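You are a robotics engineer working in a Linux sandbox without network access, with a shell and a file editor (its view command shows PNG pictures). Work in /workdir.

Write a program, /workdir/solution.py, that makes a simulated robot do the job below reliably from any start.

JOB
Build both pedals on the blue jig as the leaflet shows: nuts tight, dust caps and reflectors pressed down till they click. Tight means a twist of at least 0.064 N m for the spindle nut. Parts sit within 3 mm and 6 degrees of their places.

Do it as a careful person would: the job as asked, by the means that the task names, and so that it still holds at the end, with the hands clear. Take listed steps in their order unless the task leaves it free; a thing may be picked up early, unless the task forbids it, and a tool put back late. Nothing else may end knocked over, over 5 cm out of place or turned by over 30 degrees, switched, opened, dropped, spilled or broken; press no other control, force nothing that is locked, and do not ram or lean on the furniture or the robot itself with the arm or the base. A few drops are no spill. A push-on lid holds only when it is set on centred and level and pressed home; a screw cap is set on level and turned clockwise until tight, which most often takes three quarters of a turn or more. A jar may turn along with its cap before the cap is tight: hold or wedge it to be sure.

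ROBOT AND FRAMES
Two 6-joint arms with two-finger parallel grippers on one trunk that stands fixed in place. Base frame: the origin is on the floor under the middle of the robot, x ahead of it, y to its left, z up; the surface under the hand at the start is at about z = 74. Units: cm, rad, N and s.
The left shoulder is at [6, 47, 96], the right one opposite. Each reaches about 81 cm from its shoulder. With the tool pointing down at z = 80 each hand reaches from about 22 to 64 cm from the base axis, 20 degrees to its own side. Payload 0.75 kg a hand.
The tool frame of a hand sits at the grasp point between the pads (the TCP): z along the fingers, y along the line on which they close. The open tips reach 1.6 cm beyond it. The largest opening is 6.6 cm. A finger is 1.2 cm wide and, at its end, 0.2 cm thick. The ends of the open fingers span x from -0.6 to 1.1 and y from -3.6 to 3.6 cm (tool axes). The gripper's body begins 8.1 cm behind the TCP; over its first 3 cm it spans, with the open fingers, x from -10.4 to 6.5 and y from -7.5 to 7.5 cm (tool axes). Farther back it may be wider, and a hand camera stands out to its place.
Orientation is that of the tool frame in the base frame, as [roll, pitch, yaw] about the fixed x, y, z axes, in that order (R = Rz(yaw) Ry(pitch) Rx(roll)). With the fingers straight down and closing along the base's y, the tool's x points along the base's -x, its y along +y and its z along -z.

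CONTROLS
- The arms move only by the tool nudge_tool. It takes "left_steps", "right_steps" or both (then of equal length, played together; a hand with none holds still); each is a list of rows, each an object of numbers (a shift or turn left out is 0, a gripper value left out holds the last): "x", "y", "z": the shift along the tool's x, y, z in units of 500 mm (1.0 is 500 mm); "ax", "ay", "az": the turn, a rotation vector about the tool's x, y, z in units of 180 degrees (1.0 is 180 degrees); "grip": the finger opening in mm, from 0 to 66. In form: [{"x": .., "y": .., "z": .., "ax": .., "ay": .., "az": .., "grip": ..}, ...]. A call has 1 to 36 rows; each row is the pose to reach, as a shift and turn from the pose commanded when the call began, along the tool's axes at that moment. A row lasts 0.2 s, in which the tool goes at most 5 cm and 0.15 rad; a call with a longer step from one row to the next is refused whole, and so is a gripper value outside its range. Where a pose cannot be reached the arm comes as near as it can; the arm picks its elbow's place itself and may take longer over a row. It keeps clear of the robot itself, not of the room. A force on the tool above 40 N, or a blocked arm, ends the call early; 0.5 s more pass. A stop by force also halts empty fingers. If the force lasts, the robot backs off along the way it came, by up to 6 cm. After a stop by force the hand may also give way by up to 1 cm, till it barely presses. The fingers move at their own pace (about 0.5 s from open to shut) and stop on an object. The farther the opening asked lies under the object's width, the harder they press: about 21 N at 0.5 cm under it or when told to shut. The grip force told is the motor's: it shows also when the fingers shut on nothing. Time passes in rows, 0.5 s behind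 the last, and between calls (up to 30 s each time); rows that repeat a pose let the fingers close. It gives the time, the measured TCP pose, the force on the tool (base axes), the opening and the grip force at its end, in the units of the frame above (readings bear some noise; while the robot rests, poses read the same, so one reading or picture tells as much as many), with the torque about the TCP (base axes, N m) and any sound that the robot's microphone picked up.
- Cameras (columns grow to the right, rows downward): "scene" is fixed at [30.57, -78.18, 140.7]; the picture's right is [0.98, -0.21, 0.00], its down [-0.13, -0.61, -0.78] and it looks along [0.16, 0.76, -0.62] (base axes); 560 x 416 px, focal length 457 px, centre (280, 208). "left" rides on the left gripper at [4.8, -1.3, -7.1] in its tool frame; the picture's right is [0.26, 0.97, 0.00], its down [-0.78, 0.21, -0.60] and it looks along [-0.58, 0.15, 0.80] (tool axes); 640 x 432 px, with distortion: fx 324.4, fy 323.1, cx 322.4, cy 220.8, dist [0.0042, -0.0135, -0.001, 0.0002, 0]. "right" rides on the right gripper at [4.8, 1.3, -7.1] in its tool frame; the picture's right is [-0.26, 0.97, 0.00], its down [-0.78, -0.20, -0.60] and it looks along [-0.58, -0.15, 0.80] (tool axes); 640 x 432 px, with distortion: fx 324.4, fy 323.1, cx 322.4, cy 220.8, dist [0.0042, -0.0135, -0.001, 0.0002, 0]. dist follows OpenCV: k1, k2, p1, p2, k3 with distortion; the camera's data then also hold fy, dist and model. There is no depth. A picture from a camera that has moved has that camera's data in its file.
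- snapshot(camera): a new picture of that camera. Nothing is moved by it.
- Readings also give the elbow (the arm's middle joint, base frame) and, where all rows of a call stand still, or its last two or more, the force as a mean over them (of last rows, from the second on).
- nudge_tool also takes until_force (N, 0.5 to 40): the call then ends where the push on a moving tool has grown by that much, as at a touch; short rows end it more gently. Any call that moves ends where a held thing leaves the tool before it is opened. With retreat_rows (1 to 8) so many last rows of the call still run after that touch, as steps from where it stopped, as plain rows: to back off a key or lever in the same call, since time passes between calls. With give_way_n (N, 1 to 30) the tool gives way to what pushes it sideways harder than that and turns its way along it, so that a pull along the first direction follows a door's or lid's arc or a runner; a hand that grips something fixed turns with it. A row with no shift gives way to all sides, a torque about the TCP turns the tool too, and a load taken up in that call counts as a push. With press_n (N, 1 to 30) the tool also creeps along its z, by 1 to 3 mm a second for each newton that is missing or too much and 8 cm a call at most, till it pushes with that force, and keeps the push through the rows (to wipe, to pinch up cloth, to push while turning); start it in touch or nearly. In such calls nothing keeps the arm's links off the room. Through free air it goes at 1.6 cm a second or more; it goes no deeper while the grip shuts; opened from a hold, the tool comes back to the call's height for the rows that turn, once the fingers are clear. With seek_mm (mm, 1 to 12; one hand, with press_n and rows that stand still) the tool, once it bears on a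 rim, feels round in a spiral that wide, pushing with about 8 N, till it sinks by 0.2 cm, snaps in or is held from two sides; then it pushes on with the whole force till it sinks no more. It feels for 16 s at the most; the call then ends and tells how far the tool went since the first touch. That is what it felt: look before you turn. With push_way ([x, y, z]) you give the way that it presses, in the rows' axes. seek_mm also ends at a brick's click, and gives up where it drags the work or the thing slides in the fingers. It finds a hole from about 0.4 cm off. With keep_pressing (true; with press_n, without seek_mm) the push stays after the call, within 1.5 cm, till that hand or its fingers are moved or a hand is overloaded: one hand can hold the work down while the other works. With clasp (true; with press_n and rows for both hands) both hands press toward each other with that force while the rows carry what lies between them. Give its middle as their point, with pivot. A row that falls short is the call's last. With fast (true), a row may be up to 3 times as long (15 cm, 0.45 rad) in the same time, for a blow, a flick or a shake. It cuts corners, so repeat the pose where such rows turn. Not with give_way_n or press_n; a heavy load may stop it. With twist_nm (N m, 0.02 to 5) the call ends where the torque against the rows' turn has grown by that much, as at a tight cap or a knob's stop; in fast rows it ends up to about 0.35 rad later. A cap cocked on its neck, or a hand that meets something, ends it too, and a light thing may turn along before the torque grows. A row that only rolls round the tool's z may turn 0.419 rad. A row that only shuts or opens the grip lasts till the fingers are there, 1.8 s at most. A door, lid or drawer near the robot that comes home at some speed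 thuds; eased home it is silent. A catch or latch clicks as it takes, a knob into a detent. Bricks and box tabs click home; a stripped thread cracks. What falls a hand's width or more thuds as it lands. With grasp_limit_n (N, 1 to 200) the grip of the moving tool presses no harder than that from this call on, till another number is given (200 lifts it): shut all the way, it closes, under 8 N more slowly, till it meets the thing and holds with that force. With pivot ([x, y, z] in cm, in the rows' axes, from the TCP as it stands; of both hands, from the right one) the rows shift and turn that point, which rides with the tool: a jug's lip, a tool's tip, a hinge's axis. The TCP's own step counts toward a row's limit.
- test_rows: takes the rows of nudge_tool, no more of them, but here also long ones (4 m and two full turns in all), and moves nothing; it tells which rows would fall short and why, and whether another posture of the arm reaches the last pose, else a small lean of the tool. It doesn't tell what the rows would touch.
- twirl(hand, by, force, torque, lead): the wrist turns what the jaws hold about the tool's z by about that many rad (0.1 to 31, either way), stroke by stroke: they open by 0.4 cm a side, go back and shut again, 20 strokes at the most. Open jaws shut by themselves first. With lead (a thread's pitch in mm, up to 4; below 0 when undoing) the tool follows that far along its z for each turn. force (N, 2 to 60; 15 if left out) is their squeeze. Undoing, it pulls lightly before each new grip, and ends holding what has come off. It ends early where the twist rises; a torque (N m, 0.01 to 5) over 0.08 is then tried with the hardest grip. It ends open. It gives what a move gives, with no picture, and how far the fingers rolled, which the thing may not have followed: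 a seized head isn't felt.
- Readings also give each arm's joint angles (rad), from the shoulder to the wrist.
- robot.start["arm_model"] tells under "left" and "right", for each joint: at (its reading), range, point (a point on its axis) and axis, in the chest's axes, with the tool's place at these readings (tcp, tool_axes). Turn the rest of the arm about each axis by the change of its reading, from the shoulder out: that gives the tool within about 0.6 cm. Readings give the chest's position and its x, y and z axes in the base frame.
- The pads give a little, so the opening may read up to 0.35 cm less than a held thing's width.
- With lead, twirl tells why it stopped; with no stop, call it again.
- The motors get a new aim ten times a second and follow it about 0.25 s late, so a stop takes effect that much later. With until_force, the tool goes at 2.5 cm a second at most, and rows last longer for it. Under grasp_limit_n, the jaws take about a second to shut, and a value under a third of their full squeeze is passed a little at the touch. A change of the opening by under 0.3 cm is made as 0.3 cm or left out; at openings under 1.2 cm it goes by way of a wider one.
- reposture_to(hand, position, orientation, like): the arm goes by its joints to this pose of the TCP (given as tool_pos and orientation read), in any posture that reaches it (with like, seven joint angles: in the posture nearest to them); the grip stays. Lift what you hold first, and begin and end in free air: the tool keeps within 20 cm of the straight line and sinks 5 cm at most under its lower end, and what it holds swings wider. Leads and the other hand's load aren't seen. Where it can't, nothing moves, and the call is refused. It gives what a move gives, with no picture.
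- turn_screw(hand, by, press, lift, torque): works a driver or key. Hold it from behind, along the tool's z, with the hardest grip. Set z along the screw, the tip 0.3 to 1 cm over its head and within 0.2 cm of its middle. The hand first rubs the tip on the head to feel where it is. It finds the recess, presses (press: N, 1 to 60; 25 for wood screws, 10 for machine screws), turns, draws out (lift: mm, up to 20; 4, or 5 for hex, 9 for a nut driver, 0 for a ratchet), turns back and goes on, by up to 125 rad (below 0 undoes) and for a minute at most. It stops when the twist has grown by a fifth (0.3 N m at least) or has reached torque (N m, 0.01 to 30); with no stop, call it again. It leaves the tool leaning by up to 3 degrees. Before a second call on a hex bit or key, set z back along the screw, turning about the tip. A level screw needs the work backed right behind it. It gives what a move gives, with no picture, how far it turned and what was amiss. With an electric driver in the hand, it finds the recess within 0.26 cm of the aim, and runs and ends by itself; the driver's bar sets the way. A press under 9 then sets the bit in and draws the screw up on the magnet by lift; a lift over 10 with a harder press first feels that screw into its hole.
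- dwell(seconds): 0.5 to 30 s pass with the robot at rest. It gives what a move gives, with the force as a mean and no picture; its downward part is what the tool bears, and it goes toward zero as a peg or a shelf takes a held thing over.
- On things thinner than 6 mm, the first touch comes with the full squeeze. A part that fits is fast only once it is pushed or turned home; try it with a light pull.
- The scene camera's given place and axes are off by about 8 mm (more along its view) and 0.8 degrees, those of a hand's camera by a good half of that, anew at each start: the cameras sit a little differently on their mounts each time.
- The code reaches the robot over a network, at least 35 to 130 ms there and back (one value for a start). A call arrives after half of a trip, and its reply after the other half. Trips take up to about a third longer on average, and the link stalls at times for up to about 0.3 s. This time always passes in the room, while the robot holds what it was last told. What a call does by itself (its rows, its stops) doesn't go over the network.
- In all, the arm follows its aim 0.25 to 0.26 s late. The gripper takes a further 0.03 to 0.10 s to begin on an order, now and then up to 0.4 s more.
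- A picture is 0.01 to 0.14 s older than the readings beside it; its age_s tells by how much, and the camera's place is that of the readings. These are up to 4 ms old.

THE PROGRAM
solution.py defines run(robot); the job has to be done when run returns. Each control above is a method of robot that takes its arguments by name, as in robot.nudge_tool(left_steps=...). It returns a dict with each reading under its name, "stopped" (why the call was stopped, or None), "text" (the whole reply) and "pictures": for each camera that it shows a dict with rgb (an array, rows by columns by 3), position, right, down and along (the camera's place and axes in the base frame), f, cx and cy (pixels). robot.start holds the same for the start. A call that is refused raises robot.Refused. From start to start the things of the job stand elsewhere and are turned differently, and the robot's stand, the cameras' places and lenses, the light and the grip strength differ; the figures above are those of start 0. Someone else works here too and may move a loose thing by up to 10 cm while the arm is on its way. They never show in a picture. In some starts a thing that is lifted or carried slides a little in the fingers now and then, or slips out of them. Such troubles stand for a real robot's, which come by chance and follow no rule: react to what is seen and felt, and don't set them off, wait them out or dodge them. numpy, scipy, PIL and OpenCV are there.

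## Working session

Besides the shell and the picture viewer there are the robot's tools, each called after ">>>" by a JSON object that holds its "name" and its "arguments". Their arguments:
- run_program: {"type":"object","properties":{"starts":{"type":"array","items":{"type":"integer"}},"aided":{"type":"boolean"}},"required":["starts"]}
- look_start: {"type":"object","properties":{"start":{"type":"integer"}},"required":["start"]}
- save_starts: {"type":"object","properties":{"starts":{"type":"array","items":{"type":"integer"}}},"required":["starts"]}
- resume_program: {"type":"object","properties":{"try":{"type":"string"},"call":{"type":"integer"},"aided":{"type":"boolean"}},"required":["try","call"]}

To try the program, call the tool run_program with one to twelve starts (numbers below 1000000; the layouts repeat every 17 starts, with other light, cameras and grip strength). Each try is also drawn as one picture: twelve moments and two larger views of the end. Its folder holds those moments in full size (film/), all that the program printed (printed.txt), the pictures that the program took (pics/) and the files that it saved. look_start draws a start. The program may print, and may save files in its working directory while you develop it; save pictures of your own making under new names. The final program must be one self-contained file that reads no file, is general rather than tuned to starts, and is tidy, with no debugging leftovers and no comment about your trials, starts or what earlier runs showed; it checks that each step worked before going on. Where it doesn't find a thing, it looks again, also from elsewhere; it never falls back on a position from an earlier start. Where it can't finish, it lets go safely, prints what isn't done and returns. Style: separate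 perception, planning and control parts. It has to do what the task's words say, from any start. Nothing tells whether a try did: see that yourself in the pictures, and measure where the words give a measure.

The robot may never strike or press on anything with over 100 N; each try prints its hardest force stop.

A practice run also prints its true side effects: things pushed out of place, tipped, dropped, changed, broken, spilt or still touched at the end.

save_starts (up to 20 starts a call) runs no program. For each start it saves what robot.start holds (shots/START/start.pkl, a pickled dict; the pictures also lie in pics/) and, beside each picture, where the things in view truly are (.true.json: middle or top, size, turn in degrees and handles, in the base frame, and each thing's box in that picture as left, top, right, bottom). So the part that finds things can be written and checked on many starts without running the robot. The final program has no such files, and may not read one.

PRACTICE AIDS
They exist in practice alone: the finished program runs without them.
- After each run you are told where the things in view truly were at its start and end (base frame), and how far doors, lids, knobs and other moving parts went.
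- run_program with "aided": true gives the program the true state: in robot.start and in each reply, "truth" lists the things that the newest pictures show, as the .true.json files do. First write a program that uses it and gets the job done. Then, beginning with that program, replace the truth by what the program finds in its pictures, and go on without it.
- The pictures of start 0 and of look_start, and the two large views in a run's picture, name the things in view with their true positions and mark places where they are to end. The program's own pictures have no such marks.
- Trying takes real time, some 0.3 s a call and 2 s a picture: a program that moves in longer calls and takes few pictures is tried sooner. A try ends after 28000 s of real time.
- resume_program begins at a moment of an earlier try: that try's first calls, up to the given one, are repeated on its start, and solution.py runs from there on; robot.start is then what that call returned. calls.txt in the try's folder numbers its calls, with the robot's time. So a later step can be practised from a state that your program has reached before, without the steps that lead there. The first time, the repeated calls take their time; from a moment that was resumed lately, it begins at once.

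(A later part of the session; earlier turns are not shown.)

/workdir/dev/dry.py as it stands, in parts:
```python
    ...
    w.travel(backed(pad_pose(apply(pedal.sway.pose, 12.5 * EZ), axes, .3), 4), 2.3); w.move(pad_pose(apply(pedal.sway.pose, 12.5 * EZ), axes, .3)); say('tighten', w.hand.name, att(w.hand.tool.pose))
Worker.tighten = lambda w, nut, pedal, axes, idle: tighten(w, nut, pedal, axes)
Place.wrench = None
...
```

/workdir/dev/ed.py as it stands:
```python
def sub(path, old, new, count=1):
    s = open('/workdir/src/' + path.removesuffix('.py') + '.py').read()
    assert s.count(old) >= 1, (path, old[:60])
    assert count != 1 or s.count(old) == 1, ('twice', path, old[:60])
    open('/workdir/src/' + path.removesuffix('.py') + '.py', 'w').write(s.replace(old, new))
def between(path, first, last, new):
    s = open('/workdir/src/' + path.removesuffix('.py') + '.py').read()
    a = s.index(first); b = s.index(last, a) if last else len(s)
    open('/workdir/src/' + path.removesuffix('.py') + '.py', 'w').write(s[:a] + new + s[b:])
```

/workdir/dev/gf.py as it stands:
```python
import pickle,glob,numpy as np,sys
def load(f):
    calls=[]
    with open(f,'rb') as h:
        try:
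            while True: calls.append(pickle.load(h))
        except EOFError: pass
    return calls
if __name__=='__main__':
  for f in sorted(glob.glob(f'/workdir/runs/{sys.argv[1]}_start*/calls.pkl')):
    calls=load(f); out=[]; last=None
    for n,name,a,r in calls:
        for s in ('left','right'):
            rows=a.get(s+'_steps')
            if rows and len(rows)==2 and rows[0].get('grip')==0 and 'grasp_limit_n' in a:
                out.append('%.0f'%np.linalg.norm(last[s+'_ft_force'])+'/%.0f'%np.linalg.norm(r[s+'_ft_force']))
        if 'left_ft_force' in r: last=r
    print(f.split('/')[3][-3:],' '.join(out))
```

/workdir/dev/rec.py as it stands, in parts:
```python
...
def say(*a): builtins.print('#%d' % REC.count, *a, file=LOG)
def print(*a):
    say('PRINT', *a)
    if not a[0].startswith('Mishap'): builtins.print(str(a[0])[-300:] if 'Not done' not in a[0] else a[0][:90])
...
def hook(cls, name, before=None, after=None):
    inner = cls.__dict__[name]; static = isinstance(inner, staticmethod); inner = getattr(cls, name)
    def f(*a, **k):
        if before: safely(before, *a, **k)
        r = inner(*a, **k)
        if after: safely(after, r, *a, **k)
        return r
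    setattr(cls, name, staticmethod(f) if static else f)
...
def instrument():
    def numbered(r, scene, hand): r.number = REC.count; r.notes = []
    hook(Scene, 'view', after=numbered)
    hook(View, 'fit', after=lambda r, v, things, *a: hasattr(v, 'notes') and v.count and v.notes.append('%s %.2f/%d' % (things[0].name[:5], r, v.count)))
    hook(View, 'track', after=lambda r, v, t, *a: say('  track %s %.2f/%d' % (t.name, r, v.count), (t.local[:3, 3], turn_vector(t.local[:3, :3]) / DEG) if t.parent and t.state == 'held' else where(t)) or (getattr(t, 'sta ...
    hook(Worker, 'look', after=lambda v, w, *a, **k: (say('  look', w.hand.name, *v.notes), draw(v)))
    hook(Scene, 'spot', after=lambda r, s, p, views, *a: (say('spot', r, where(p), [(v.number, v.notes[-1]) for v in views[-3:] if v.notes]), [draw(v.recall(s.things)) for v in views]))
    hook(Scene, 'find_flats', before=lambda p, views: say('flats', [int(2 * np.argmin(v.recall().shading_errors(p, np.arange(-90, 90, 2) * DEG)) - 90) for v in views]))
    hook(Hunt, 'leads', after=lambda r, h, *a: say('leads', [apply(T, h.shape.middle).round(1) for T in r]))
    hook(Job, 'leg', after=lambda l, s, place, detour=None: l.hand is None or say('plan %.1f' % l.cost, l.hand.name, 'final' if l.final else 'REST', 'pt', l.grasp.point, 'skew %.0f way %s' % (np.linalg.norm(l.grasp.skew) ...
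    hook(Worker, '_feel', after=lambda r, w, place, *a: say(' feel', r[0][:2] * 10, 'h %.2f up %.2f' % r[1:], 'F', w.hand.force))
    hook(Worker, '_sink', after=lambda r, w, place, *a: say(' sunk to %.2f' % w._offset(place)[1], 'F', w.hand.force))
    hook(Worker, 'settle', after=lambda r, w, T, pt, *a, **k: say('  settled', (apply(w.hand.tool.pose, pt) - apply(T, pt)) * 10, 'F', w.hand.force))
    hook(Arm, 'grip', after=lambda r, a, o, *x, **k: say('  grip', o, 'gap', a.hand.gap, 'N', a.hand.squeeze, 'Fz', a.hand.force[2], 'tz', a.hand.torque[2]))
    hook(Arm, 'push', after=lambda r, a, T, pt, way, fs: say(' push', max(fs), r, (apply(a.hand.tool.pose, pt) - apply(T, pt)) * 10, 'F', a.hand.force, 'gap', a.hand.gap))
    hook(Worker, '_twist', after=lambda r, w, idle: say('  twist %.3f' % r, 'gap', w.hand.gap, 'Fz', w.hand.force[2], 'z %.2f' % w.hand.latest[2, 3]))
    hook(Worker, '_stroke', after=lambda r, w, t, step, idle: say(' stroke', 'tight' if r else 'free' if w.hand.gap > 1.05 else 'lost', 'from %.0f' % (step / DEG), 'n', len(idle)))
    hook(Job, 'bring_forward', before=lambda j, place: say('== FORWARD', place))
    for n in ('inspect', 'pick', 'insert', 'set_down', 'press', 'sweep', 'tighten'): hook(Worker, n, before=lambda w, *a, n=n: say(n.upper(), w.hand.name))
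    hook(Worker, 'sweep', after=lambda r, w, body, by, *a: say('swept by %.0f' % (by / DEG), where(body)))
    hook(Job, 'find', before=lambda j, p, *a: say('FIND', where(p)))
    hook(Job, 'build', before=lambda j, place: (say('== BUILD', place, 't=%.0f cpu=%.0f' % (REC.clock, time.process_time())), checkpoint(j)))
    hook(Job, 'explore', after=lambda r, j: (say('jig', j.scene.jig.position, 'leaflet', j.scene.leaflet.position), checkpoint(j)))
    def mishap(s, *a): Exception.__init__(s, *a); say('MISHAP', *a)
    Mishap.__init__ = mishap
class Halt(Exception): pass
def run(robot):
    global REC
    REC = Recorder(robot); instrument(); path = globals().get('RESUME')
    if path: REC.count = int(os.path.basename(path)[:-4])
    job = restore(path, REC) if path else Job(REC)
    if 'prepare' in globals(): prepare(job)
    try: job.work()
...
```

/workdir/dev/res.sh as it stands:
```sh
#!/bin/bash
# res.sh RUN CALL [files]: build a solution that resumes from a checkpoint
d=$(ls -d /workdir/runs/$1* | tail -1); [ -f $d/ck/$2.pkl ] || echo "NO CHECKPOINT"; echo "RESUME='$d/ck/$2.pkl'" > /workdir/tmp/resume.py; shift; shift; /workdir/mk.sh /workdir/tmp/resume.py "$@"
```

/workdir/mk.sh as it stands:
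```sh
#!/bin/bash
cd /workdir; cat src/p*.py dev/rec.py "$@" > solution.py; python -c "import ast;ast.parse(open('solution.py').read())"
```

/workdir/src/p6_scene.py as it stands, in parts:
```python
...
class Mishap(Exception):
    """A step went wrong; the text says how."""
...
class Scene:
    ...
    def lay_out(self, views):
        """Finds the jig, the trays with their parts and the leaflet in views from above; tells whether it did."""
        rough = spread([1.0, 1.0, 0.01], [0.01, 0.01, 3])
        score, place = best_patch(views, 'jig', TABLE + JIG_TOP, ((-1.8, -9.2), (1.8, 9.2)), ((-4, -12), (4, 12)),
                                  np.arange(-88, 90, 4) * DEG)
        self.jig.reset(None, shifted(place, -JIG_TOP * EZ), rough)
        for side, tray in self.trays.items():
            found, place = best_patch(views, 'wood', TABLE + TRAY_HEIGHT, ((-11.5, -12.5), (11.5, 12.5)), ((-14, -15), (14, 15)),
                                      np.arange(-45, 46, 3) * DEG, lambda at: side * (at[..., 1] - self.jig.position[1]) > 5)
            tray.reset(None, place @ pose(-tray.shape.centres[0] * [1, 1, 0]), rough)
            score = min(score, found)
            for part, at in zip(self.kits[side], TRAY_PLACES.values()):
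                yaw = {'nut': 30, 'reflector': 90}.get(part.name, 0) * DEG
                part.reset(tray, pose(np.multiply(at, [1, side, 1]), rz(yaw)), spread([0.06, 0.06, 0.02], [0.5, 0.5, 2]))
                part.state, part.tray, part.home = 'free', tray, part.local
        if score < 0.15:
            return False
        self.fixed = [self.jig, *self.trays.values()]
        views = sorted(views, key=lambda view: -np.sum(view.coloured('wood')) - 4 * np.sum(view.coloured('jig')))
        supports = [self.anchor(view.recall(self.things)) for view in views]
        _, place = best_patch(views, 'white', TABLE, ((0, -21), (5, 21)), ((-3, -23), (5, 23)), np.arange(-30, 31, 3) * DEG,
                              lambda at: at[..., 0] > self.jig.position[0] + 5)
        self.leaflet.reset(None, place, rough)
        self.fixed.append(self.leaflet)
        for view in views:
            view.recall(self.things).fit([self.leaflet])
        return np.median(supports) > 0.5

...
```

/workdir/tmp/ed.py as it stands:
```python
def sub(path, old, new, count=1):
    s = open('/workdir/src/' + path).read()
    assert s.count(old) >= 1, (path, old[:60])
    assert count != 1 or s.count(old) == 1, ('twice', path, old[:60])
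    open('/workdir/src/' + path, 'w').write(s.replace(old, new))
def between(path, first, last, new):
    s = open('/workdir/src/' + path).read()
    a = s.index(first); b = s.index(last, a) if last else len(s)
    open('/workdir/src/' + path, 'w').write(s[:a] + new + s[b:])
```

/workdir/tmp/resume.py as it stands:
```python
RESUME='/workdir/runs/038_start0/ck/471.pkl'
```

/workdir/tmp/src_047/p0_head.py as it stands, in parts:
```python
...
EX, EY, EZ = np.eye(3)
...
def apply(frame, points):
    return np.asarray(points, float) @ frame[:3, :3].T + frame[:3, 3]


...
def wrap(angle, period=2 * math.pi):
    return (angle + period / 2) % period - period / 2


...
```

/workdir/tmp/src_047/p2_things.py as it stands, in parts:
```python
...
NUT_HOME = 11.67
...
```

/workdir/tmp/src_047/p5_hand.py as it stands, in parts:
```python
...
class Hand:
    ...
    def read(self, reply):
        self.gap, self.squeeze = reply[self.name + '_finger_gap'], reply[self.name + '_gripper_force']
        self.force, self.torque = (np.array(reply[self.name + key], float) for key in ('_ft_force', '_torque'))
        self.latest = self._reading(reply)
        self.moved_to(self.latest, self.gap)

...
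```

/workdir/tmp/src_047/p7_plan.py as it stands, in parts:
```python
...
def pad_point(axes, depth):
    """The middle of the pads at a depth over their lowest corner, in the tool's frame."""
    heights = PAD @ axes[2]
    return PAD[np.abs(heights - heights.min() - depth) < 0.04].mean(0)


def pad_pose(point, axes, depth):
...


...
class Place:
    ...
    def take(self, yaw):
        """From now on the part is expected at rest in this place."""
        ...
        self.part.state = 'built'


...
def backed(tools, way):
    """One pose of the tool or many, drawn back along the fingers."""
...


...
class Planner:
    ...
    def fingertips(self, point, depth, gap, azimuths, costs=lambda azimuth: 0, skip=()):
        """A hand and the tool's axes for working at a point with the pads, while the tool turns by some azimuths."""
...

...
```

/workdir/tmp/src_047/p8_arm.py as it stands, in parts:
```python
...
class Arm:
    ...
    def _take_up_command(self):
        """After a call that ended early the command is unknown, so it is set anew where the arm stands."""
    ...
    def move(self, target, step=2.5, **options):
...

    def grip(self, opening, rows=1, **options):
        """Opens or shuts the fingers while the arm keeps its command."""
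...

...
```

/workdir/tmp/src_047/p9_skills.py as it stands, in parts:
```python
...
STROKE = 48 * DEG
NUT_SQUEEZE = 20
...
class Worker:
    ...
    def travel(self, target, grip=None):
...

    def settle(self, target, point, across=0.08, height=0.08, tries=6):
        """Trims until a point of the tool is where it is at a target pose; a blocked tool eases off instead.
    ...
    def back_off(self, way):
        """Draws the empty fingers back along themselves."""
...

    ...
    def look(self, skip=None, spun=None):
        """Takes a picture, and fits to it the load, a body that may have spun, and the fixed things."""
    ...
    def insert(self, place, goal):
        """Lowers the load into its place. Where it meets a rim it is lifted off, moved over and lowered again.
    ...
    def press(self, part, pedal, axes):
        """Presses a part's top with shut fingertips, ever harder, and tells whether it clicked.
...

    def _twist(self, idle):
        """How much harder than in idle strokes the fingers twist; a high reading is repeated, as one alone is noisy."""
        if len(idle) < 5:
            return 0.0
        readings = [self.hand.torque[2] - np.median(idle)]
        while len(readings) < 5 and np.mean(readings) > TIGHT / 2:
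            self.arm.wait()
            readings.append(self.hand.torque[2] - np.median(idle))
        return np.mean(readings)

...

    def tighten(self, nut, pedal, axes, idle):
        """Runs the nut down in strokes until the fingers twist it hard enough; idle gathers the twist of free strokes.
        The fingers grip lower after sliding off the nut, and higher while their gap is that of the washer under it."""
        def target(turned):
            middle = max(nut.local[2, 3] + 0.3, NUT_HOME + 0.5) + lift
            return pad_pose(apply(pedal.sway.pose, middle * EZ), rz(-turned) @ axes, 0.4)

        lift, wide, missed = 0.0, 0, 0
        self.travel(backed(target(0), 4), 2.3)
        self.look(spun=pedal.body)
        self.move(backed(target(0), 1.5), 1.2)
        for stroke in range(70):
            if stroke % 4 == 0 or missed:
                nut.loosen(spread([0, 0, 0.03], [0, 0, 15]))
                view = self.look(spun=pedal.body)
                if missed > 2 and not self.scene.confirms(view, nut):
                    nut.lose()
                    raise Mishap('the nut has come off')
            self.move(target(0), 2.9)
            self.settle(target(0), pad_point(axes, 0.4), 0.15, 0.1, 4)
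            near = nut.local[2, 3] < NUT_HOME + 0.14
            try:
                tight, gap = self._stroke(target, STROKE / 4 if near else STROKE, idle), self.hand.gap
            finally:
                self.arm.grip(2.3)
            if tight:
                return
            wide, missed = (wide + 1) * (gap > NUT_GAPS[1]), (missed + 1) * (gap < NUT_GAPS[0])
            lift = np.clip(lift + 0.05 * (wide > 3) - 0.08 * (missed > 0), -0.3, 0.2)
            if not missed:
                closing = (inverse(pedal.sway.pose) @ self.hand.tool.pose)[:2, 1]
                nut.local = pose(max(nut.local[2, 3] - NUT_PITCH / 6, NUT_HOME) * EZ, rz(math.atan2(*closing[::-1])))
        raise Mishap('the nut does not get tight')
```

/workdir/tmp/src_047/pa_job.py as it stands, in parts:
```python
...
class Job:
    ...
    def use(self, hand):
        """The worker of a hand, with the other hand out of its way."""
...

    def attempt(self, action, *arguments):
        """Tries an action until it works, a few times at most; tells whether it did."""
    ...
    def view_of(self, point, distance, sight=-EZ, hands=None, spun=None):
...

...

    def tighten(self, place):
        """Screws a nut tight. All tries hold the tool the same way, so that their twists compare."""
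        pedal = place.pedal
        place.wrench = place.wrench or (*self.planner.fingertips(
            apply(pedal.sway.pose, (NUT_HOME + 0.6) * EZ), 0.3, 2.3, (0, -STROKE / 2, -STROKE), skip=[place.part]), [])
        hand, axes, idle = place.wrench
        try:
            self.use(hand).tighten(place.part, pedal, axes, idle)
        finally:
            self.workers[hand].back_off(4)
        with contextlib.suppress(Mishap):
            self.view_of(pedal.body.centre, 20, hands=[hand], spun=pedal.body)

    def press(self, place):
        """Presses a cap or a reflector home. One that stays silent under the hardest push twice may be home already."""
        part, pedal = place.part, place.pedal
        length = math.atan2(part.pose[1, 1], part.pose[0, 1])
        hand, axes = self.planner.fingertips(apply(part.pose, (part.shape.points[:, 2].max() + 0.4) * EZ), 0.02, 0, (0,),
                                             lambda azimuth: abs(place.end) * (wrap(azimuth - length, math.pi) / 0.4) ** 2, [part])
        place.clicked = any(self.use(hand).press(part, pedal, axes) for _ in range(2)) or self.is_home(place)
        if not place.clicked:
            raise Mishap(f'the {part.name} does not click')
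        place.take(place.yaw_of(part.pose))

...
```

```bash
cd /workdir/dev; python - <<'EOF'
from ed import *
sub('p9_skills', '''    def _twist(self, idle):''', '''    def centre_washer(self, pedal, axes):
        """Pinches a washer to the middle; the gap tells whether the fingertips met the barrel or the nut instead."""
        def target(lift):
            return pad_pose(apply(pedal.sway.pose, (NUT_HOME - 0.1 + lift) * EZ), axes, 0.08)

        lift = 0.0
        self.travel(backed(target(0), 4), 3.2)
        self.look(spun=pedal.body)
        self.move(backed(target(0), 1.5), 1.2)
        self.look(spun=pedal.body)
        for _ in range(5):
            self.move(target(lift), 0.8)
            self.settle(target(lift), pad_point(axes, 0.08), 0.1, 0.06)
            self.arm.grip(0, 2, grasp_limit_n=NUT_SQUEEZE)
            miss = self.hand.gap - 2 * WASHER_RADIUS
            self.arm.grip(3.2)
            if abs(miss) < 0.15:
                break
            lift += 0.1 * np.sign(miss)
        self.back_off(4)

    def _twist(self, idle):''')
sub('p9_skills', '''    def tighten(self, nut, pedal, axes, idle):
        """Runs the nut down in strokes until the fingers twist it hard enough; idle gathers the twist of free strokes.
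        The fingers grip lower after sliding off the nut, and higher while their gap is that of the washer under it."""''',
'''    def screw(self, nut, pedal, axes, idle, strokes):
        """Runs the nut down by some strokes and tells whether it got tight; idle gathers the twist of free strokes.
        The fingers grip lower after sliding off the nut, and higher while their gap is that of the washer under it."""''')
sub('p9_skills', "for stroke in range(70):", "for stroke in range(strokes):")
sub('p9_skills', '''            if tight:
                return
''', '''            if tight:
                return True
''')
sub('p9_skills', "        raise Mishap('the nut does not get tight')\n", "        return False\n")
between('pa_job', "    def tighten(self, place):", "    def press(self, place):", '''    def screw(self, place, strokes):
        """Screws a nut on and tells whether it is tight. The tool is always held the same way, so that the twists compare."""
        place.wrench = place.wrench or (*self.planner.fingertips(
            apply(place.pedal.sway.pose, (NUT_HOME + 0.6) * EZ), 0.3, 2.3, (0, -STROKE / 2, -STROKE), skip=[place.part]), [])
        hand, axes, idle = place.wrench
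        try:
            return self.use(hand).screw(place.part, place.pedal, axes, idle, strokes)
        finally:
            self.workers[hand].back_off(4)

    def centre_washer(self, pedal, nut):
        """Sees that the washer has not been knocked aside while the nut was set on."""
        def washer_offset():
            view = self.view_of(pedal.body.centre, 20, spun=pedal.body)
            return view.washer_offset(apply(pedal.sway.pose, NUT_HOME * EZ), nut)

        if np.linalg.norm(offset := washer_offset()) > 0.16:
            along = math.atan2(offset[1], offset[0]) + math.pi / 2
            hand, axes = self.planner.fingertips(apply(pedal.sway.pose, NUT_HOME * EZ), 0.02, 3.2, (0,),
                                                 lambda azimuth: (wrap(azimuth - along, math.pi) / 0.2) ** 2, [nut])
            self.use(hand).centre_washer(pedal, axes)
            if np.linalg.norm(washer_offset()) > 0.16:
                raise Mishap('the washer is off centre')

    def tighten(self, place):
        """Screws a nut on by a turn, centres the washer while that is still loose, and screws the nut tight."""
        if not place.wrench:
            self.screw(place, 6)
        self.attempt(self.centre_washer, place.pedal, place.part)
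        if not self.screw(place, 70):
            raise Mishap('the nut does not get tight')
        with contextlib.suppress(Mishap):
            self.view_of(place.pedal.body.centre, 20, hands=[place.wrench[0]], spun=place.pedal.body)

''')
s=open('rec.py').read()
s=s.replace("'press', 'sweep', 'tighten'): hook","'press', 'sweep', 'screw', 'centre_washer'): hook").replace("    hook(Hunt, 'leads',","    hook(HandView, 'washer_offset', after=lambda r, *a: say('washer', r[:2]))\n    hook(Hunt, 'leads',")
s=s.replace("class Halt(Exception): pass\n","""class Halt(Exception): pass
def jump(job, call):
    \"\"\"the checkpoint is older than the moment resumed: take up the arms as they are\"\"\"
    REC.count = call
    for w in job.workers.values():
        w.hand.read(REC.start); w.arm._take_up_command(); w.parked = False
""")
open('rec.py','w').write(s)
s=open('dry.py').read()
s=s.replace("Worker.tighten = lambda w, nut, pedal, axes, idle: tighten(w, nut, pedal, axes)","Worker.screw = lambda w, nut, pedal, axes, idle, n: tighten(w, nut, pedal, axes) or True\nDummy.washer_offset = lambda *a: np.zeros(3)")
open('dry.py','w').write(s)
EOF
cd /workdir; sed -n 1,34p dev/rec.py; grep -n "BUILD" runs/047_start134/log.txt | tail -n 3; sed -n 590,596p runs/047_start134/calls.txt; grep -n "tighten\|TIGHTEN" dev/*.py | cut -c1-150
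```

```text
# ---- development only ----
import pickle, time, sys, types, os, traceback
np.set_printoptions(suppress=True, precision=2, linewidth=200)
LOG = open('log.txt', 'a', buffering=1)
import builtins
def say(*a): builtins.print('#%d' % REC.count, *a, file=LOG)
def print(*a):
    say('PRINT', *a)
    if not a[0].startswith('Mishap'): builtins.print(str(a[0])[-300:] if 'Not done' not in a[0] else a[0][:90])
class Recorder:
    def __init__(s, robot, first=0): s.r, s.start, s.Refused, s.count, s.clock, s.calls = robot, robot.start, robot.Refused, first, 0, open('calls.pkl', 'wb')
    def __getattr__(s, name):
        if name.startswith('__'): raise AttributeError(name)
        def call(**kw):
            out = getattr(s.r, name)(**kw); s.count += 1; s.clock = out.get('clock', s.clock); s.last = out
            slim = dict(out, pictures={k: {a: b for a, b in p.items() if a != 'rgb'} for k, p in out.get('pictures', {}).items()}); slim.pop('text', None)
            pickle.dump((s.count, name, kw, slim), s.calls); s.calls.flush()
            if out.get('stopped'): say('STOP', out['stopped'])
            for k in out:
                if 'hear' in k or 'reach' in k: say(k, out[k])
            return out
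        return call
class _P(pickle.Pickler):
    def persistent_id(s, o):
        if isinstance(o, Recorder): return 'robot'
        if isinstance(o, type) and globals().get(o.__name__) is o and o.__name__ not in ('ConvexHull', 'Rotation'): return 'class ' + o.__name__
        for k, v in SHAPES.items():
            if o is v: return 'shape ' + k
def checkpoint(job):
    os.makedirs('ck', exist_ok=True)
    with open('ck/%d.pkl' % REC.count, 'wb') as f: _P(f).dump(job)
def restore(path, robot):
471:#551 == BUILD the left pedal's nut t=823 cpu=244
767:#808 == BUILD the right pedal's nut t=1233 cpu=291
1083:#1075 == BUILD the left pedal's cap t=1616 cpu=336
590 881.3 s nudge_tool
591 881.4 s snapshot
592 885.4 s nudge_tool
593 886.2 s nudge_tool
594 887.6 s nudge_tool
595 887.7 s snapshot
596 895.4 s nudge_tool
dev/drop.py:7:    Job.tighten = lambda j, place: None
dev/dry.py:41:def tighten(w, nut, pedal, axes):
dev/dry.py:42:    w.travel(backed(pad_pose(apply(pedal.sway.pose, 12.5 * EZ), axes, .3), 4), 2.3); w.move(pad_pose(apply(pedal.sway.pose, 12.5 * EZ), 
dev/dry.py:43:Worker.screw = lambda w, nut, pedal, axes, idle, n: tighten(w, nut, pedal, axes) or True
dev/lg.py:11:    if '-s' in sys.argv and t.startswith(('  ', ' feel', 'plan', 'spot T', ' push', 'heard', 'SWEEP', 'PRESS', 'TIGHTEN')): continue
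dev/st.py:13:        if t.startswith(('== ', 'END', 'TIGHTEN', 'PRESS', 'SWEEP')):
dev/tg.py:9:        if t[0] == 'TIGHTEN': out.append('\n%s #%s %s:' % (d[-7:], m[1], t[1]))
dev/tq.py:13:        if len(t) > 2 and t[1] == 'TIGHTEN': groups.append((t[2], [], [])); cur = []
dev/washseq.py:6:    st=max(int(re.match(r'#(\d+)',l)[1]) for l in L if 'TIGHTEN' in l and int(re.match(r'#(\d+)',l)[1])<end)
dev/washseq2.py:6:    en=max(num(l) for l in L if 'TIGHTEN' in l and num(l)<end); st=max(num(l) for l in L if 'INSERT' in l and num(l)<en)
```

```bash
cd /workdir; sed -i "s/'TIGHTEN', 'PRESS', 'SWEEP'/'TIGHTEN', 'SCREW', 'PRESS', 'SWEEP'/" dev/st.py; cat > tmp/e.py <<'EOF'
def prepare(job):
    jump(job, 594)
    place = [p for p in job.places if p.kind == 'nut'][0]; place.take(0.0)
EOF
dev/res.sh 047_start134 551 tmp/e.py
```

```text
(no output)
```

>>> {"name": "resume_program", "arguments": {"try": "047_start134", "call": 594}}

```text
start 134: the program ran to its end; ended at 2396 s after 1022 calls; force stops 0; side effects: none; picture: runs/048_start134/film.png
truly, at the start (base frame, cm): pedal spindle middle [68.1, 27.0, 81.7], turned -65.0 degrees; dust seal middle [54.4, 20.5, 76.4], turned -65.0 degrees; inner bearing middle [51.9, 25.8, 76.5], turned -65.0 degrees; pedal body middle [38.2, 32.7, 75.1], turned 116.0 degrees; outer bearing middle [49.4, 31.0, 76.5], turned -65.0 degrees; pedal spindle middle [57.8, -22.1, 81.7], turned -91.0 degrees; dust seal middle [42.6, -21.9, 76.4], turned -91.0 degrees; inner bearing middle [42.5, -27.7, 76.5], turned -91.0 degrees; pedal body middle [69.8, -28.4, 78.4], turned 91.0 degrees; outer bearing middle [42.4, -33.5, 76.5], turned -91.0 degrees; spindle washer middle [42.3, -39.3, 76.4], turned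 -91.0 degrees; spindle nut middle [60.9, 23.6, 76.6], turned -65.0 degrees; dust cap middle [63.4, 30.0, 76.4], turned -9.0 degrees; pedal reflector middle [55.8, 34.3, 78.5], turned -65.0 degrees; pedal reflector middle [53.4, 39.5, 78.5], turned -65.0 degrees; spindle nut middle [49.8, -22.0, 76.6], turned -91.0 degrees
truly, at the end (base frame, cm): pedal body middle [54.1, 7.8, 82.2], turned 88.0 degrees; pedal body middle [54.1, -5.8, 82.2], turned -88.0 degrees; dust cap middle [54.1, 7.8, 87.3], turned -138.0 degrees; pedal reflector middle [54.2, 12.1, 83.3], turned -92.0 degrees; pedal reflector middle [53.9, 3.5, 83.5], turned -92.0 degrees; dust cap middle [54.1, -5.8, 87.3], turned 21.0 degrees; pedal reflector middle [54.2, -10.1, 83.3], turned -88.0 degrees; pedal parts board middle [50.3, -30.9, 76.2], turned -90.0 degrees; pedal parts board middle [58.2, 31.7, 76.2], turned -65.0 degrees
Not done: the left pedal's reflector.
```

```bash
cd /workdir; grep -E "washer|WASHER|MISHAP|HOOK" runs/048_start134/log.txt | cut -c1-130; awk '/CENTRE_WASHER/{p=1} /SCREW/{p=0} p' runs/048_start134/log.txt | grep -E "grip 0|settled" | head; awk '/BUILD the left pedal.s cap/{p=1} p' runs/048_start134/log.txt | grep -E "BUILD|push|heard|PRESS|feel|MISHAP|settled|sunk" | awk '/PRESS/{p=1} /BUILD/{p=0;print} p' | cut -c1-130 | head -70
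```

```text
#651 washer [0.1  0.38]
#651 CENTRE_WASHER left
#670 washer [0.1  0.34]
#670 MISHAP the washer is off centre
#670 PRINT Mishap: the washer is off centre.
#672 washer [0.1  0.34]
#672 CENTRE_WASHER left
#711 washer [0.14 0.3 ]
#711 MISHAP the washer is off centre
#711 PRINT Mishap: the washer is off centre.
#713 washer [0.14 0.3 ]
#713 CENTRE_WASHER left
#752 washer [0.02 0.1 ]
#1014 washer [0.02 0.02]
#1377 MISHAP the fingertips slid off the reflector
#1391 MISHAP the fingertips slid off the reflector
#1402 MISHAP the fingertips slid off the reflector
#1416 MISHAP the fingertips slid off the reflector
#1427 MISHAP the fingertips slid off the reflector
#1439 MISHAP the fingertips slid off the reflector
#662   settled [1.13 2.66 0.04] F [ 1.5 -2.  -2.5]
#663   grip 0 gap 1.92 N 18.5 Fz 1.0 tz -0.03
#665   settled [ 0.7  -0.03  0.36] F [-3.6  2.8 -1.1]
#666   grip 0 gap 1.56 N 18.1 Fz 1.8 tz -0.02
#679   settled [ 0.49 -0.47 -0.54] F [ 1.1 -1.4 -2.4]
#680   grip 0 gap 1.92 N 19.3 Fz -0.2 tz 0.03
#685   settled [-0.2  -0.04 -0.29] F [ 0.7 -1.  -2.7]
#686   grip 0 gap 1.25 N 18.3 Fz -1.0 tz -0.03
#694   settled [-0.23 -0.28  0.07] F [ 2.3 -3.4 -1.3]
#695   grip 0 gap 1.9 N 19.3 Fz 0.1 tz 0.0
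#1208 == BUILD the left pedal's cap t=1801 cpu=86
#1246 PRESS left
#1255   settled [-0.83 -0.11  0.4 ] F [ 1.1 -0.3 -2.1]
#1258   settled [ 1.62 -2.74  2.88] F [-1.9  0.9  5.8]
#1259 heard snap
#1259  push 16.0 True [-0.15  0.06 -1.17] F [ 1.8 -0.9  9.3] gap 0.0
#1260 == BUILD the right pedal's cap t=1885 cpu=106
#1301 PRESS right
#1307   settled [ 0.56 -0.46 -0.56] F [0.2 0.4 1.3]
#1310   settled [1.18 0.69 2.32] F [0.9 0.3 5.8]
#1311 heard snap
#1311  push 16.0 True [ 0.18 -0.9  -1.3 ] F [0.9 1.3 9. ] gap 0.0
#1312 == BUILD the left pedal's reflector t=1972 cpu=138
#1363 PRESS right
#1372   settled [-1.39 -0.82 -3.27] F [ 1.6  1.9 -0.7]
#1375   settled [-0.62  0.47  2.31] F [2.4 1.5 1.2]
#1376  push 16.0 True [-7.34  4.33 -5.05] F [0.7 1.2 6.2] gap 0.0
#1377 MISHAP the fingertips slid off the reflector
#1377 == BUILD the left pedal's reflector t=2064 cpu=162
#1377 PRESS right
#1386   settled [-2.19 -1.56 -6.62] F [ 5.9  6.7 -1.3]
#1389   settled [1.   3.75 9.09] F [-4.  -5.3  0.2]
#1390  push 16.0 True [-11.02   4.81 -11.09] F [0.3 1.6 2.2] gap 0.0
#1391 MISHAP the fingertips slid off the reflector
#1391 == BUILD the left pedal's reflector t=2079 cpu=164
#1391 PRESS right
#1397   settled [-0.09  0.02  0.04] F [1.4 1.5 1.9]
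#1400   settled [-0.76 -0.61 -0.23] F [-0.6 -0.4  1. ]
#1401  push 16.0 True [-8.1   6.   -2.49] F [-0.4 -0.4  4.9] gap 0.0
#1402 MISHAP the fingertips slid off the reflector
#1402 == BUILD the left pedal's reflector t=2091 cpu=165
#1402 PRESS right
#1411   settled [ 1.05  0.07 -0.12] F [ 3.5  3.  -1. ]
#1414   settled [-0.24  0.98 -0.41] F [-5.  -5.7  1.5]
#1415  push 16.0 True [-8.17  9.24 -1.83] F [3.2 2.5 6.2] gap 0.0
#1416 MISHAP the fingertips slid off the reflector
#1416 == BUILD the left pedal's reflector t=2106 cpu=167
#1416 PRESS right
#1422   settled [ 0.19 -0.74 -1.15] F [-1.8 -2.4  1.3]
#1425   settled [ 0.34 -0.78 -1.13] F [0.2 0.9 1.3]
#1426  push 16.0 True [-6.73  6.19 -1.7 ] F [2.9 2.2 6.8] gap 0.0
#1427 MISHAP the fingertips slid off the reflector
#1427 == BUILD the left pedal's reflector t=2118 cpu=169
#1427 PRESS right
#1434   settled [ 0.04  0.47 -0.26] F [-0.9 -0.4  1.2]
#1437   settled [-0.21 -0.35 -2.18] F [ 5.2  5.3 -1.3]
#1438  push 16.0 True [-9.21  8.49  0.15] F [-0.1 -1.6  6.1] gap 0.0
#1439 MISHAP the fingertips slid off the reflector
#1439 == BUILD the left pedal's reflector t=2131 cpu=170
#1472 PRESS left
#1478   settled [ 0.05 -0.41  0.96] F [ 1.  -0.7  1.6]
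#1481   settled [1.25 0.42 2.61] F [-3.3  3.3  7.7]
#1482 heard snap
#1482  push 16.0 True [-0.69 -0.15 -1.7 ] F [-5.1  5.2  7.9] gap 0.0
#1483 == BUILD the right pedal's reflector t=2191 cpu=182
#1513 PRESS right
#1519   settled [ 0.5  -0.14  0.04] F [0.1 0.1 0.8]
#1522   settled [ 2.07 -0.91  1.43] F [2.2 0.3 5.4]
#1523 heard snap
#1523  push 16.0 True [-0.84 -1.39 -2.1 ] F [-2.5 -3.5  7. ] gap 0.0
#1524 == BUILD the right pedal's reflector t=2242 cpu=191
#1563 PRESS right
#1569   settled [-0.1  -0.65  0.53] F [0.5 0.3 1.8]
#1572   settled [-0.97  2.24  0.53] F [1.1 1.6 3. ]
#1573 heard snap
#1573  push 16.0 True [-0.7  -0.51 -1.61] F [-3.9  0.   8.2] gap 0.0
#1581   settled [-0.48  0.16 -0.59] F [ 0.5 -0.4  1.5]
#1588   settled [0.8  1.2  0.54] F [ 0.2 -0.1  1.2]
#1598   settled [-0.4   1.29 -1.41] F [-0.4  0.9  0.8]
#1605   settled [ 0.48 -1.39  0.71] F [1.1 0.2 1.3]
```

```bash
cd /workdir; awk -F'[# ]' '$2>=651 && $2<=752' runs/048_start134/log.txt | grep -E "grip 0|settled|washer \[" | sed 's/  */ /g' | cut -c1-70 | paste - - | cut -c1-140; awk -F'[# ]' '$2>=1340 && $2<=1403' runs/048_start134/log.txt | grep -v "look" | sed 's/  */ /g; s/array//g' | cut -c1-140; python dev/vs.py 048_start134 4 1.5 1365:160,40,320,260 1368 1379 1382 1393 1395 1404 1407
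```

```text
#651 washer [0.1 0.38]	#662 settled [1.13 2.66 0.04] F [ 1.5 -2. -2.5]
#663 grip 0 gap 1.92 N 18.5 Fz 1.0 tz -0.03	#665 settled [ 0.7 -0.03 0.36] F [-3.6 2.8 -1.1]
#666 grip 0 gap 1.56 N 18.1 Fz 1.8 tz -0.02	#670 washer [0.1 0.34]
#672 washer [0.1 0.34]	#679 settled [ 0.49 -0.47 -0.54] F [ 1.1 -1.4 -2.4]
#680 grip 0 gap 1.92 N 19.3 Fz -0.2 tz 0.03	#685 settled [-0.2 -0.04 -0.29] F [ 0.7 -1. -2.7]
#686 grip 0 gap 1.25 N 18.3 Fz -1.0 tz -0.03	#694 settled [-0.23 -0.28 0.07] F [ 2.3 -3.4 -1.3]
#695 grip 0 gap 1.9 N 19.3 Fz 0.1 tz 0.0	#697 settled [ 0.51 0.19 -0.01] F [ 5.1 -4.4 -1. ]
#698 grip 0 gap 1.25 N 18.0 Fz -0.6 tz 0.02	#706 settled [ 0.01 -0.26 1.32] F [ 1.2 -1.3 1.1]
#707 grip 0 gap 1.51 N 18.5 Fz 1.8 tz -0.03	#711 washer [0.14 0.3 ]
#713 washer [0.14 0.3 ]	#720 settled [-0.31 -0.94 -0.52] F [ 2.8 -2.1 -1.6]
#721 grip 0 gap 1.92 N 19.8 Fz 0.0 tz 0.01	#729 settled [ 0.56 -1.15 0.99] F [ 0.8 -0.4 1.2]
#730 grip 0 gap 1.44 N 18.4 Fz 3.3 tz -0.02	#738 settled [-1. -0.31 -0.62] F [-0.4 -0.1 -1.9]
#739 grip 0 gap 1.27 N 12.7 Fz -2.5 tz -0.03	#741 settled [-0.01 -0.56 0.46] F [-0.3 0.5 1. ]
#742 grip 0 gap 1.92 N 19.4 Fz 2.9 tz 0.01	#747 settled [-0.02 0.64 0.26] F [-0.8 0.5 -2.8]
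#748 grip 0 gap 1.25 N 18.0 Fz 0.8 tz 0.01	#752 washer [0.02 0.1 ]
#1341 sunk to 8.24 F [ 1.5 -0.6 5.1]
#1342 track reflector 0.89/185 (([ 4.31, -0.08, 5.31]), ([-166.01, -4.45, 63.98]))
#1342 track body 0.62/53 body built [54. 7.3 82.2] tilt 1 yaw -49
#1342 feel [-0.28 -2.08] h 8.16 up 0.04 F [ 1.5 -0.6 5.1]
#1344 sunk to 8.24 F [-2.3 1.3 6.1]
#1345 track reflector 0.88/179 (([ 4.35, -0.08, 5.27]), ([-165.74, -4.81, 64.56]))
#1345 track body 0.71/48 body built [53.9 7.4 82.2] tilt 1 yaw -49
#1345 feel [ 0.13 -1.54] h 8.09 up 0.03 F [-2.3 1.3 6.1]
#1347 sunk to 8.23 F [ 0.6 -1.2 5.8]
#1348 track reflector 0.88/182 (([ 4.4 , -0.08, 5.23]), ([-165.32, -5.08, 65.42]))
#1348 track body 0.65/52 body built [54. 7.4 82.2] tilt 1 yaw -48
#1348 feel [ 0.52 -0.37] h 8.09 up 0.00 F [ 0.6 -1.2 5.8]
#1350 sunk to 8.20 F [ 0.4 -0.3 6.2]
#1351 track reflector 0.87/180 (([ 4.44, -0.08, 5.19]), ([-164.96, -5.31, 66.14]))
#1351 track body 0.58/41 body built [54.2 7.3 82.2] tilt 1 yaw -50
#1351 feel [-2.56 4.07] h 8.27 up 0.00 F [ 0.4 -0.3 6.2]
#1357 sunk to 3.28 F [ 0.7 -0.1 3.2]
#1358 track reflector 0.67/18 (([ 4.19, -0.12, 5.36]), ([-165.99, -4.49, 63.34]))
#1358 track body 0.87/117 body built [54.1 7.2 82.2] tilt 1 yaw -49
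#1358 feel [-0.19 0.75] h 3.38 up 0.01 F [ 0.7 -0.1 3.2]
#1360 grip 2.3 gap 2.28 N 0.1 Fz -0.1 tz -0.02
#1362 track body 0.74/96 body built [54.1 7.4 82.2] tilt 0 yaw -47
#1363 PRESS right
#1365 grip 0 gap 0.0 N 23.1 Fz 0.5 tz -0.03
#1366 track body 0.83/194 body built [54. 7.4 82.2] tilt 0 yaw -47
#1368 track body 0.81/300 body built [54. 7.4 82.2] tilt 0 yaw -47
#1372 settled [-1.39 -0.82 -3.27] F [ 1.6 1.9 -0.7]
#1375 settled [-0.62 0.47 2.31] F [2.4 1.5 1.2]
#1376 push 16.0 True [-7.34 4.33 -5.05] F [0.7 1.2 6.2] gap 0.0
#1377 MISHAP the fingertips slid off the reflector
#1377 PRINT Mishap: the fingertips slid off the reflector.
#1377 == BUILD the left pedal's reflector t=2064 cpu=162
#1377 PRESS right
#1379 grip 0 gap 0.0 N 22.3 Fz -2.0 tz 0.03
#1380 track body 0.84/274 body built [54. 7.4 82.2] tilt 0 yaw -47
#1382 track body 0.84/265 body built [54. 7.4 82.2] tilt 0 yaw -47
#1386 settled [-2.19 -1.56 -6.62] F [ 5.9 6.7 -1.3]
#1389 settled [1. 3.75 9.09] F [-4. -5.3 0.2]
#1390 push 16.0 True [-11.02 4.81 -11.09] F [0.3 1.6 2.2] gap 0.0
#1391 MISHAP the fingertips slid off the reflector
#1391 PRINT Mishap: the fingertips slid off the reflector.
#1391 == BUILD the left pedal's reflector t=2079 cpu=164
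#1391 PRESS right
#1393 grip 0 gap 0.0 N 22.3 Fz -2.2 tz -0.03
#1394 track body 0.82/246 body built [54. 7.4 82.2] tilt 0 yaw -46
#1396 track body 0.83/419 body built [54. 7.4 82.2] tilt 0 yaw -46
#1397 settled [-0.09 0.02 0.04] F [1.4 1.5 1.9]
#1400 settled [-0.76 -0.61 -0.23] F [-0.6 -0.4 1. ]
#1401 push 16.0 True [-8.1 6. -2.49] F [-0.4 -0.4 4.9] gap 0.0
#1402 MISHAP the fingertips slid off the reflector
#1402 PRINT Mishap: the fingertips slid off the reflector.
#1402 == BUILD the left pedal's reflector t=2091 cpu=165
#1402 PRESS right
```

View /workdir/tmp/a.png

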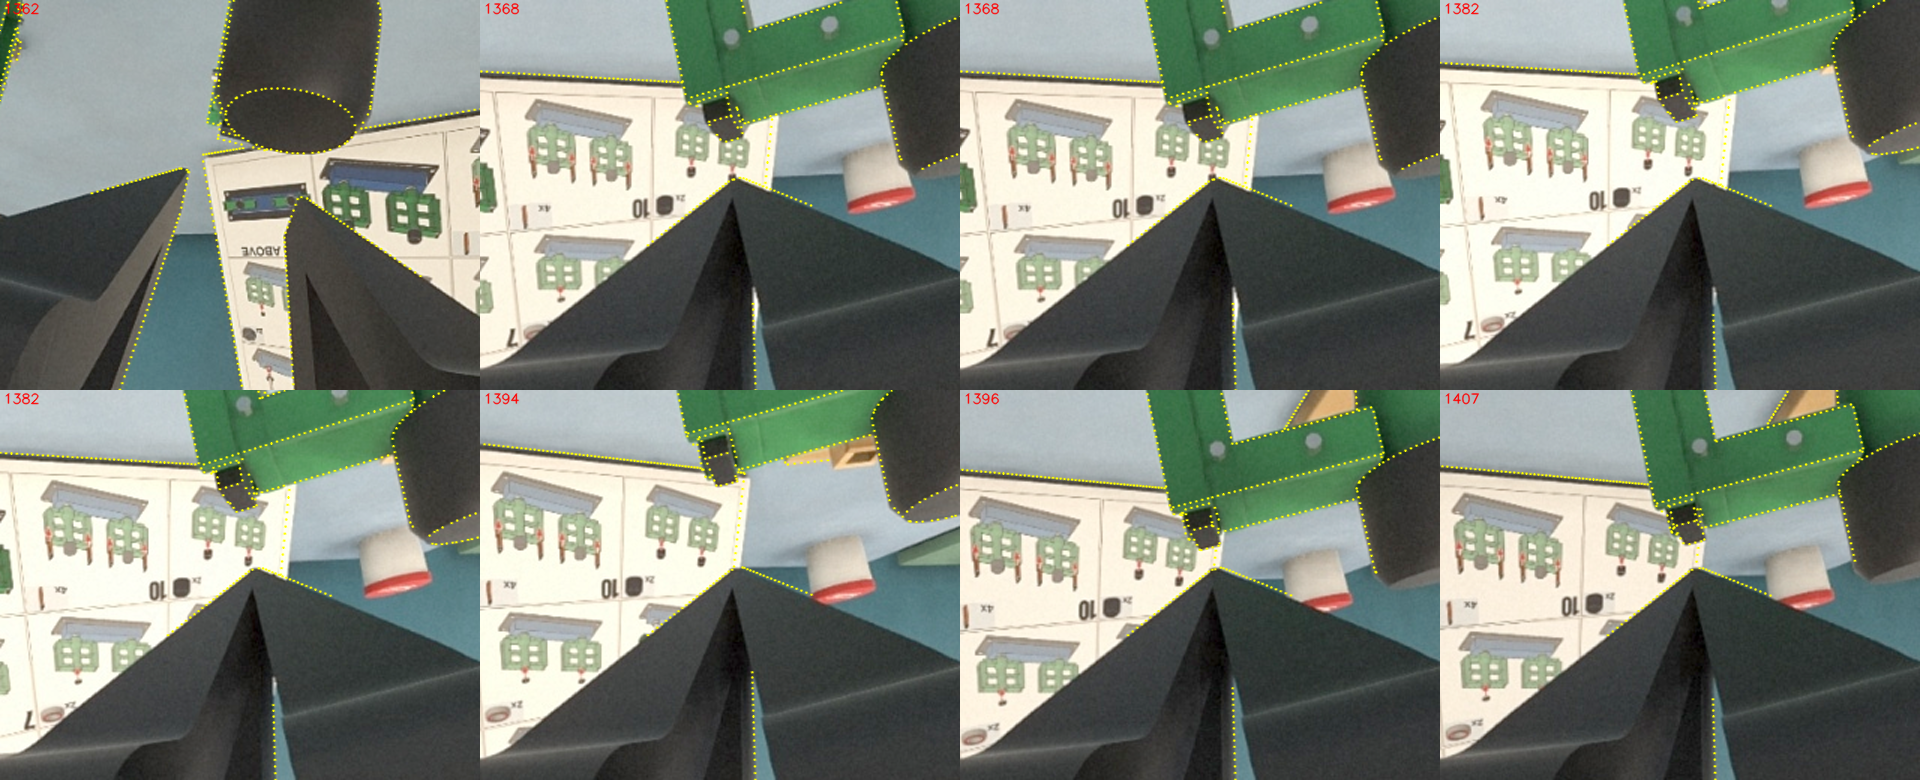

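```bash
cd /workdir; python - <<'EOF'
import sys; sys.path.insert(0,'dev')
from gf import *
calls={c[0]:c for c in load('runs/048_start134/calls.pkl')}
for n in [*range(1367,1377),*range(1395,1402),1481,1522,1572]:
    r=calls[n][3]; s='left' if 'left_steps' in calls[n][2] else 'right'
    if s+'_ft_force' in r: print(n,r[s+'_tool_pos'],r[s+'_ft_force'],np.delete(r[s+'_joint angles'],2))
EOF
awk -F'[# ]' '$2>=1312 && $2<=1330' runs/048_start134/log.txt | grep -E "plan|swept" | cut -c1-170; cat dev/pr.py | head -30; sed -n 1,75p src/p5_hand.py
```

```text
1367 [55.76, 5.13, 89.57] [1.5, 1.2, 1.1] [ 0.836  0.913  0.922 -0.26   0.408  0.323]
1369 [55.76, 5.06, 89.18] [-0.4, -0.5, 2.0] [ 0.836  0.916  0.927 -0.265  0.401  0.332]
1370 [55.61, 4.92, 88.67] [0.5, 0.4, 2.3] [ 0.836  0.918  0.941 -0.271  0.396  0.337]
1371 [55.54, 4.94, 88.65] [1.5, 1.7, -0.6] [ 0.84   0.918  0.941 -0.278  0.4    0.342]
1372 [55.46, 4.98, 88.66] [1.6, 1.9, -0.7] [ 0.84   0.916  0.939 -0.265  0.407  0.33 ]
1373 [55.58, 5.07, 88.82] [-1.4, -2.7, 0.0] [ 0.84   0.916  0.941 -0.281  0.391  0.344]
1374 [55.53, 5.12, 88.8] [1.9, 0.5, 1.4] [ 0.84   0.916  0.941 -0.272  0.389  0.335]
1375 [55.5, 5.1, 88.71] [2.4, 1.5, 1.2] [ 0.84   0.918  0.944 -0.274  0.384  0.337]
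1376 [54.78, 5.53, 88.21] [0.7, 1.2, 6.2] [ 0.852  0.918  0.956 -0.281  0.382  0.349]
1395 [55.82, 5.04, 89.24] [-0.1, 0.5, 1.9] [ 0.81   0.915  0.927 -0.033  0.394  0.04 ]
1397 [55.78, 4.97, 88.96] [1.4, 1.5, 1.9] [ 0.81   0.915  0.935 -0.033  0.387  0.042]
1398 [55.74, 4.95, 88.73] [1.0, 0.7, 1.4] [ 0.81   0.916  0.942 -0.033  0.377  0.042]
1399 [55.72, 4.92, 88.48] [0.7, 1.9, 0.8] [ 0.81   0.918  0.948 -0.033  0.37   0.044]
1400 [55.71, 4.91, 88.43] [-0.6, -0.4, 1.0] [ 0.81   0.918  0.949 -0.033  0.37   0.044]
1401 [54.92, 5.49, 88.18] [-0.4, -0.4, 4.9] [ 0.824  0.918  0.953 -0.024  0.372  0.038]
1481 [51.05, 11.87, 87.86] [-3.3, 3.3, 7.7] [ 0.86   0.815  1.025 -0.627  1.293  1.559]
1522 [55.94, -8.96, 88.6] [2.2, 0.3, 5.4] [ 0.679  0.703  1.187 -0.134  0.71   0.239]
1572 [51.28, -1.34, 88.62] [1.1, 1.6, 3.0] [ 0.84   0.777  1.051 -0.227  0.799  0.431]
#1312 plan 3.7 left final pt [0.  0.  5.6] skew 0 way 0 az -64 lean 45 at [53.9 39.5 82.2] -> az -48 lean 45 at [56.6  4.5 88.4]
#1315 plan 3.7 left final pt [0.  0.  5.6] skew 0 way 0 az -64 lean 45 at [53.8 39.5 82.2] -> az -48 lean 45 at [56.6  4.5 88.4]
#1325 plan 3.5 left final pt [0.  0.  5.6] skew 0 way 0 az -62 lean 44 at [53.9 39.5 84.7] -> az -46 lean 43 at [56.6  4.4 88.5]
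import sys, glob, re
for run in sorted(sum((glob.glob(f'/workdir/runs/{a}_start*') for a in sys.argv[1:]), [])):
    try: L = open(run + '/log.txt').read().splitlines()
    except OSError: continue
    cur = None; out = []
    for l in L:
        m = re.match(r'#(\d+) (.*)', l)
        if not m: continue
        t = m[2]
        if t.startswith('== BUILD'):
            cur = [m[1] + ' ' + t.split("'s ")[1].split()[0][:4]] if 'cap' in t or 'refl' in t else None
            if cur: out.append(cur)
        if cur is None: continue
        if t.startswith('PRESS'): cur.append('P')
        if t.startswith(' push'):
            v = re.findall(r'[-\d.]+', t); cur.append('%d(%s,%s,%s)' % (float(v[0]), *('%.1f' % float(x) for x in v[1:4])))
        if t.startswith('heard'): cur.append('*' + t[6:].strip("[]'"))
    for c in out: print(run[-12:], *c)
# ======================================================================================
# Perception: where the hands truly are
# ======================================================================================

class Kinematics:
    """An arm's joints and its tool pose, from the shoulder. side is 1 on the left and -1 on the right."""

    UPPER, FORE, HAND = np.array([5.955, 0, 30]), 30.0, 19.973
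    LOW = np.array([-2.9, -1.75, 0.42, -2.95, 0.1, -2.98])
    HIGH = np.array([2.9, 1.212, 3.0, 2.95, 2.12, 2.98])
    SPARE = np.array([0.1, 0.009, 0.08, 0.08, 0.05, 0.05])

    def __init__(self, side):
        self.sign = -side

    def forward(self, q):
        """The tool's pose, and a point on each joint's axis with that axis."""
        waist = rz(self.sign * q[0])
        elbow = waist @ ry(q[1]) @ self.UPPER
        forearm = waist @ ry(q[1] + q[2])
        wrist = elbow + self.FORE * forearm[:, 2]
        rolled = forearm @ rz(self.sign * q[3])
        axes = rolled @ ry(q[4]) @ rz(self.sign * q[5])
        points = np.array([0 * EZ, 0 * EZ, elbow, wrist, wrist, wrist])
        lines = np.array([self.sign * EZ, waist[:, 1], waist[:, 1], self.sign * forearm[:, 2], rolled[:, 1],
                          self.sign * axes[:, 2]])
        return pose(wrist + self.HAND * axes[:, 2], axes), points, lines

    def jacobian(self, q, offset=(0, 0, 0)):
        """Shift and turn per joint of a point that rides on the tool."""
        tool, points, lines = self.forward(q)
        return np.vstack([np.cross(lines, apply(tool, offset) - points).T, lines.T])

    def solve(self, tool):
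        """The joint angles, elbow up, that bring the tool to a pose, or to each of many, or stretch the arm toward it."""
        x, y, z = np.moveaxis(tool[..., :3, 3] - self.HAND * tool[..., :3, 2], -1, 0)
        upper, crank = math.hypot(*self.UPPER), math.atan2(self.UPPER[0], self.UPPER[2])
        bend = np.arccos(np.clip((x * x + y * y + z * z - upper ** 2 - self.FORE ** 2) / (2 * upper * self.FORE), -1, 1))
        waist = np.arctan2(y, x)
        lean = np.arctan2(np.hypot(x, y), z) - np.arctan2(self.FORE * np.sin(bend), upper + self.FORE * np.cos(bend))
        (cw, cp), (sw, sp) = np.cos([waist, lean + bend]), np.sin([waist, lean + bend])
        forearm = np.array([[cw * cp, sw * cp, -sp], [-sw, cw, 0 * cw], [cw * sp, sw * sp, cp]])
        m = np.einsum('ij...,...jk->ik...', forearm, tool[..., :3, :3])
        return np.stack([self.sign * waist, lean - crank, bend + crank, self.sign * np.arctan2(m[1, 2], m[0, 2]),
                         np.arccos(np.clip(m[2, 2], -1, 1)), self.sign * np.arctan2(m[2, 1], -m[2, 0])], -1)

    def allows(self, q):
        return np.all((q > self.LOW) & (q < self.HIGH), axis=-1)

    def confine(self, q):
        return np.clip(q, self.LOW - self.SPARE, self.HIGH + self.SPARE)


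class Links:
    """The joints' readings with their unknown offsets, as a frame of the belief."""

    def __init__(self, base, kinematics):
        self.parent, self.kinematics = base, kinematics
        self.reading, self.offsets = np.zeros(6), np.zeros(6)
        self.rows = base.belief.add(self, np.array([0.8, 0.8, 0.8, 2.0, 1.5, 4.0]) * DEG)

    def correct(self, delta):
        self.offsets = self.offsets + delta

    def placed(self, delta):
        above, jacobian = self.parent.placed(delta)
        tool, points, lines = self.kinematics.forward(self.reading + self.offsets + delta[self.rows])
        lines = lines @ above[:3, :3].T
        jacobian[:, self.rows] = np.vstack([np.cross(apply(above, points), lines).T, lines.T])
        return above @ tool, jacobian

    @property
    def pose(self):
        return self.parent.pose @ self.kinematics.forward(self.reading + self.offsets)[0]
```

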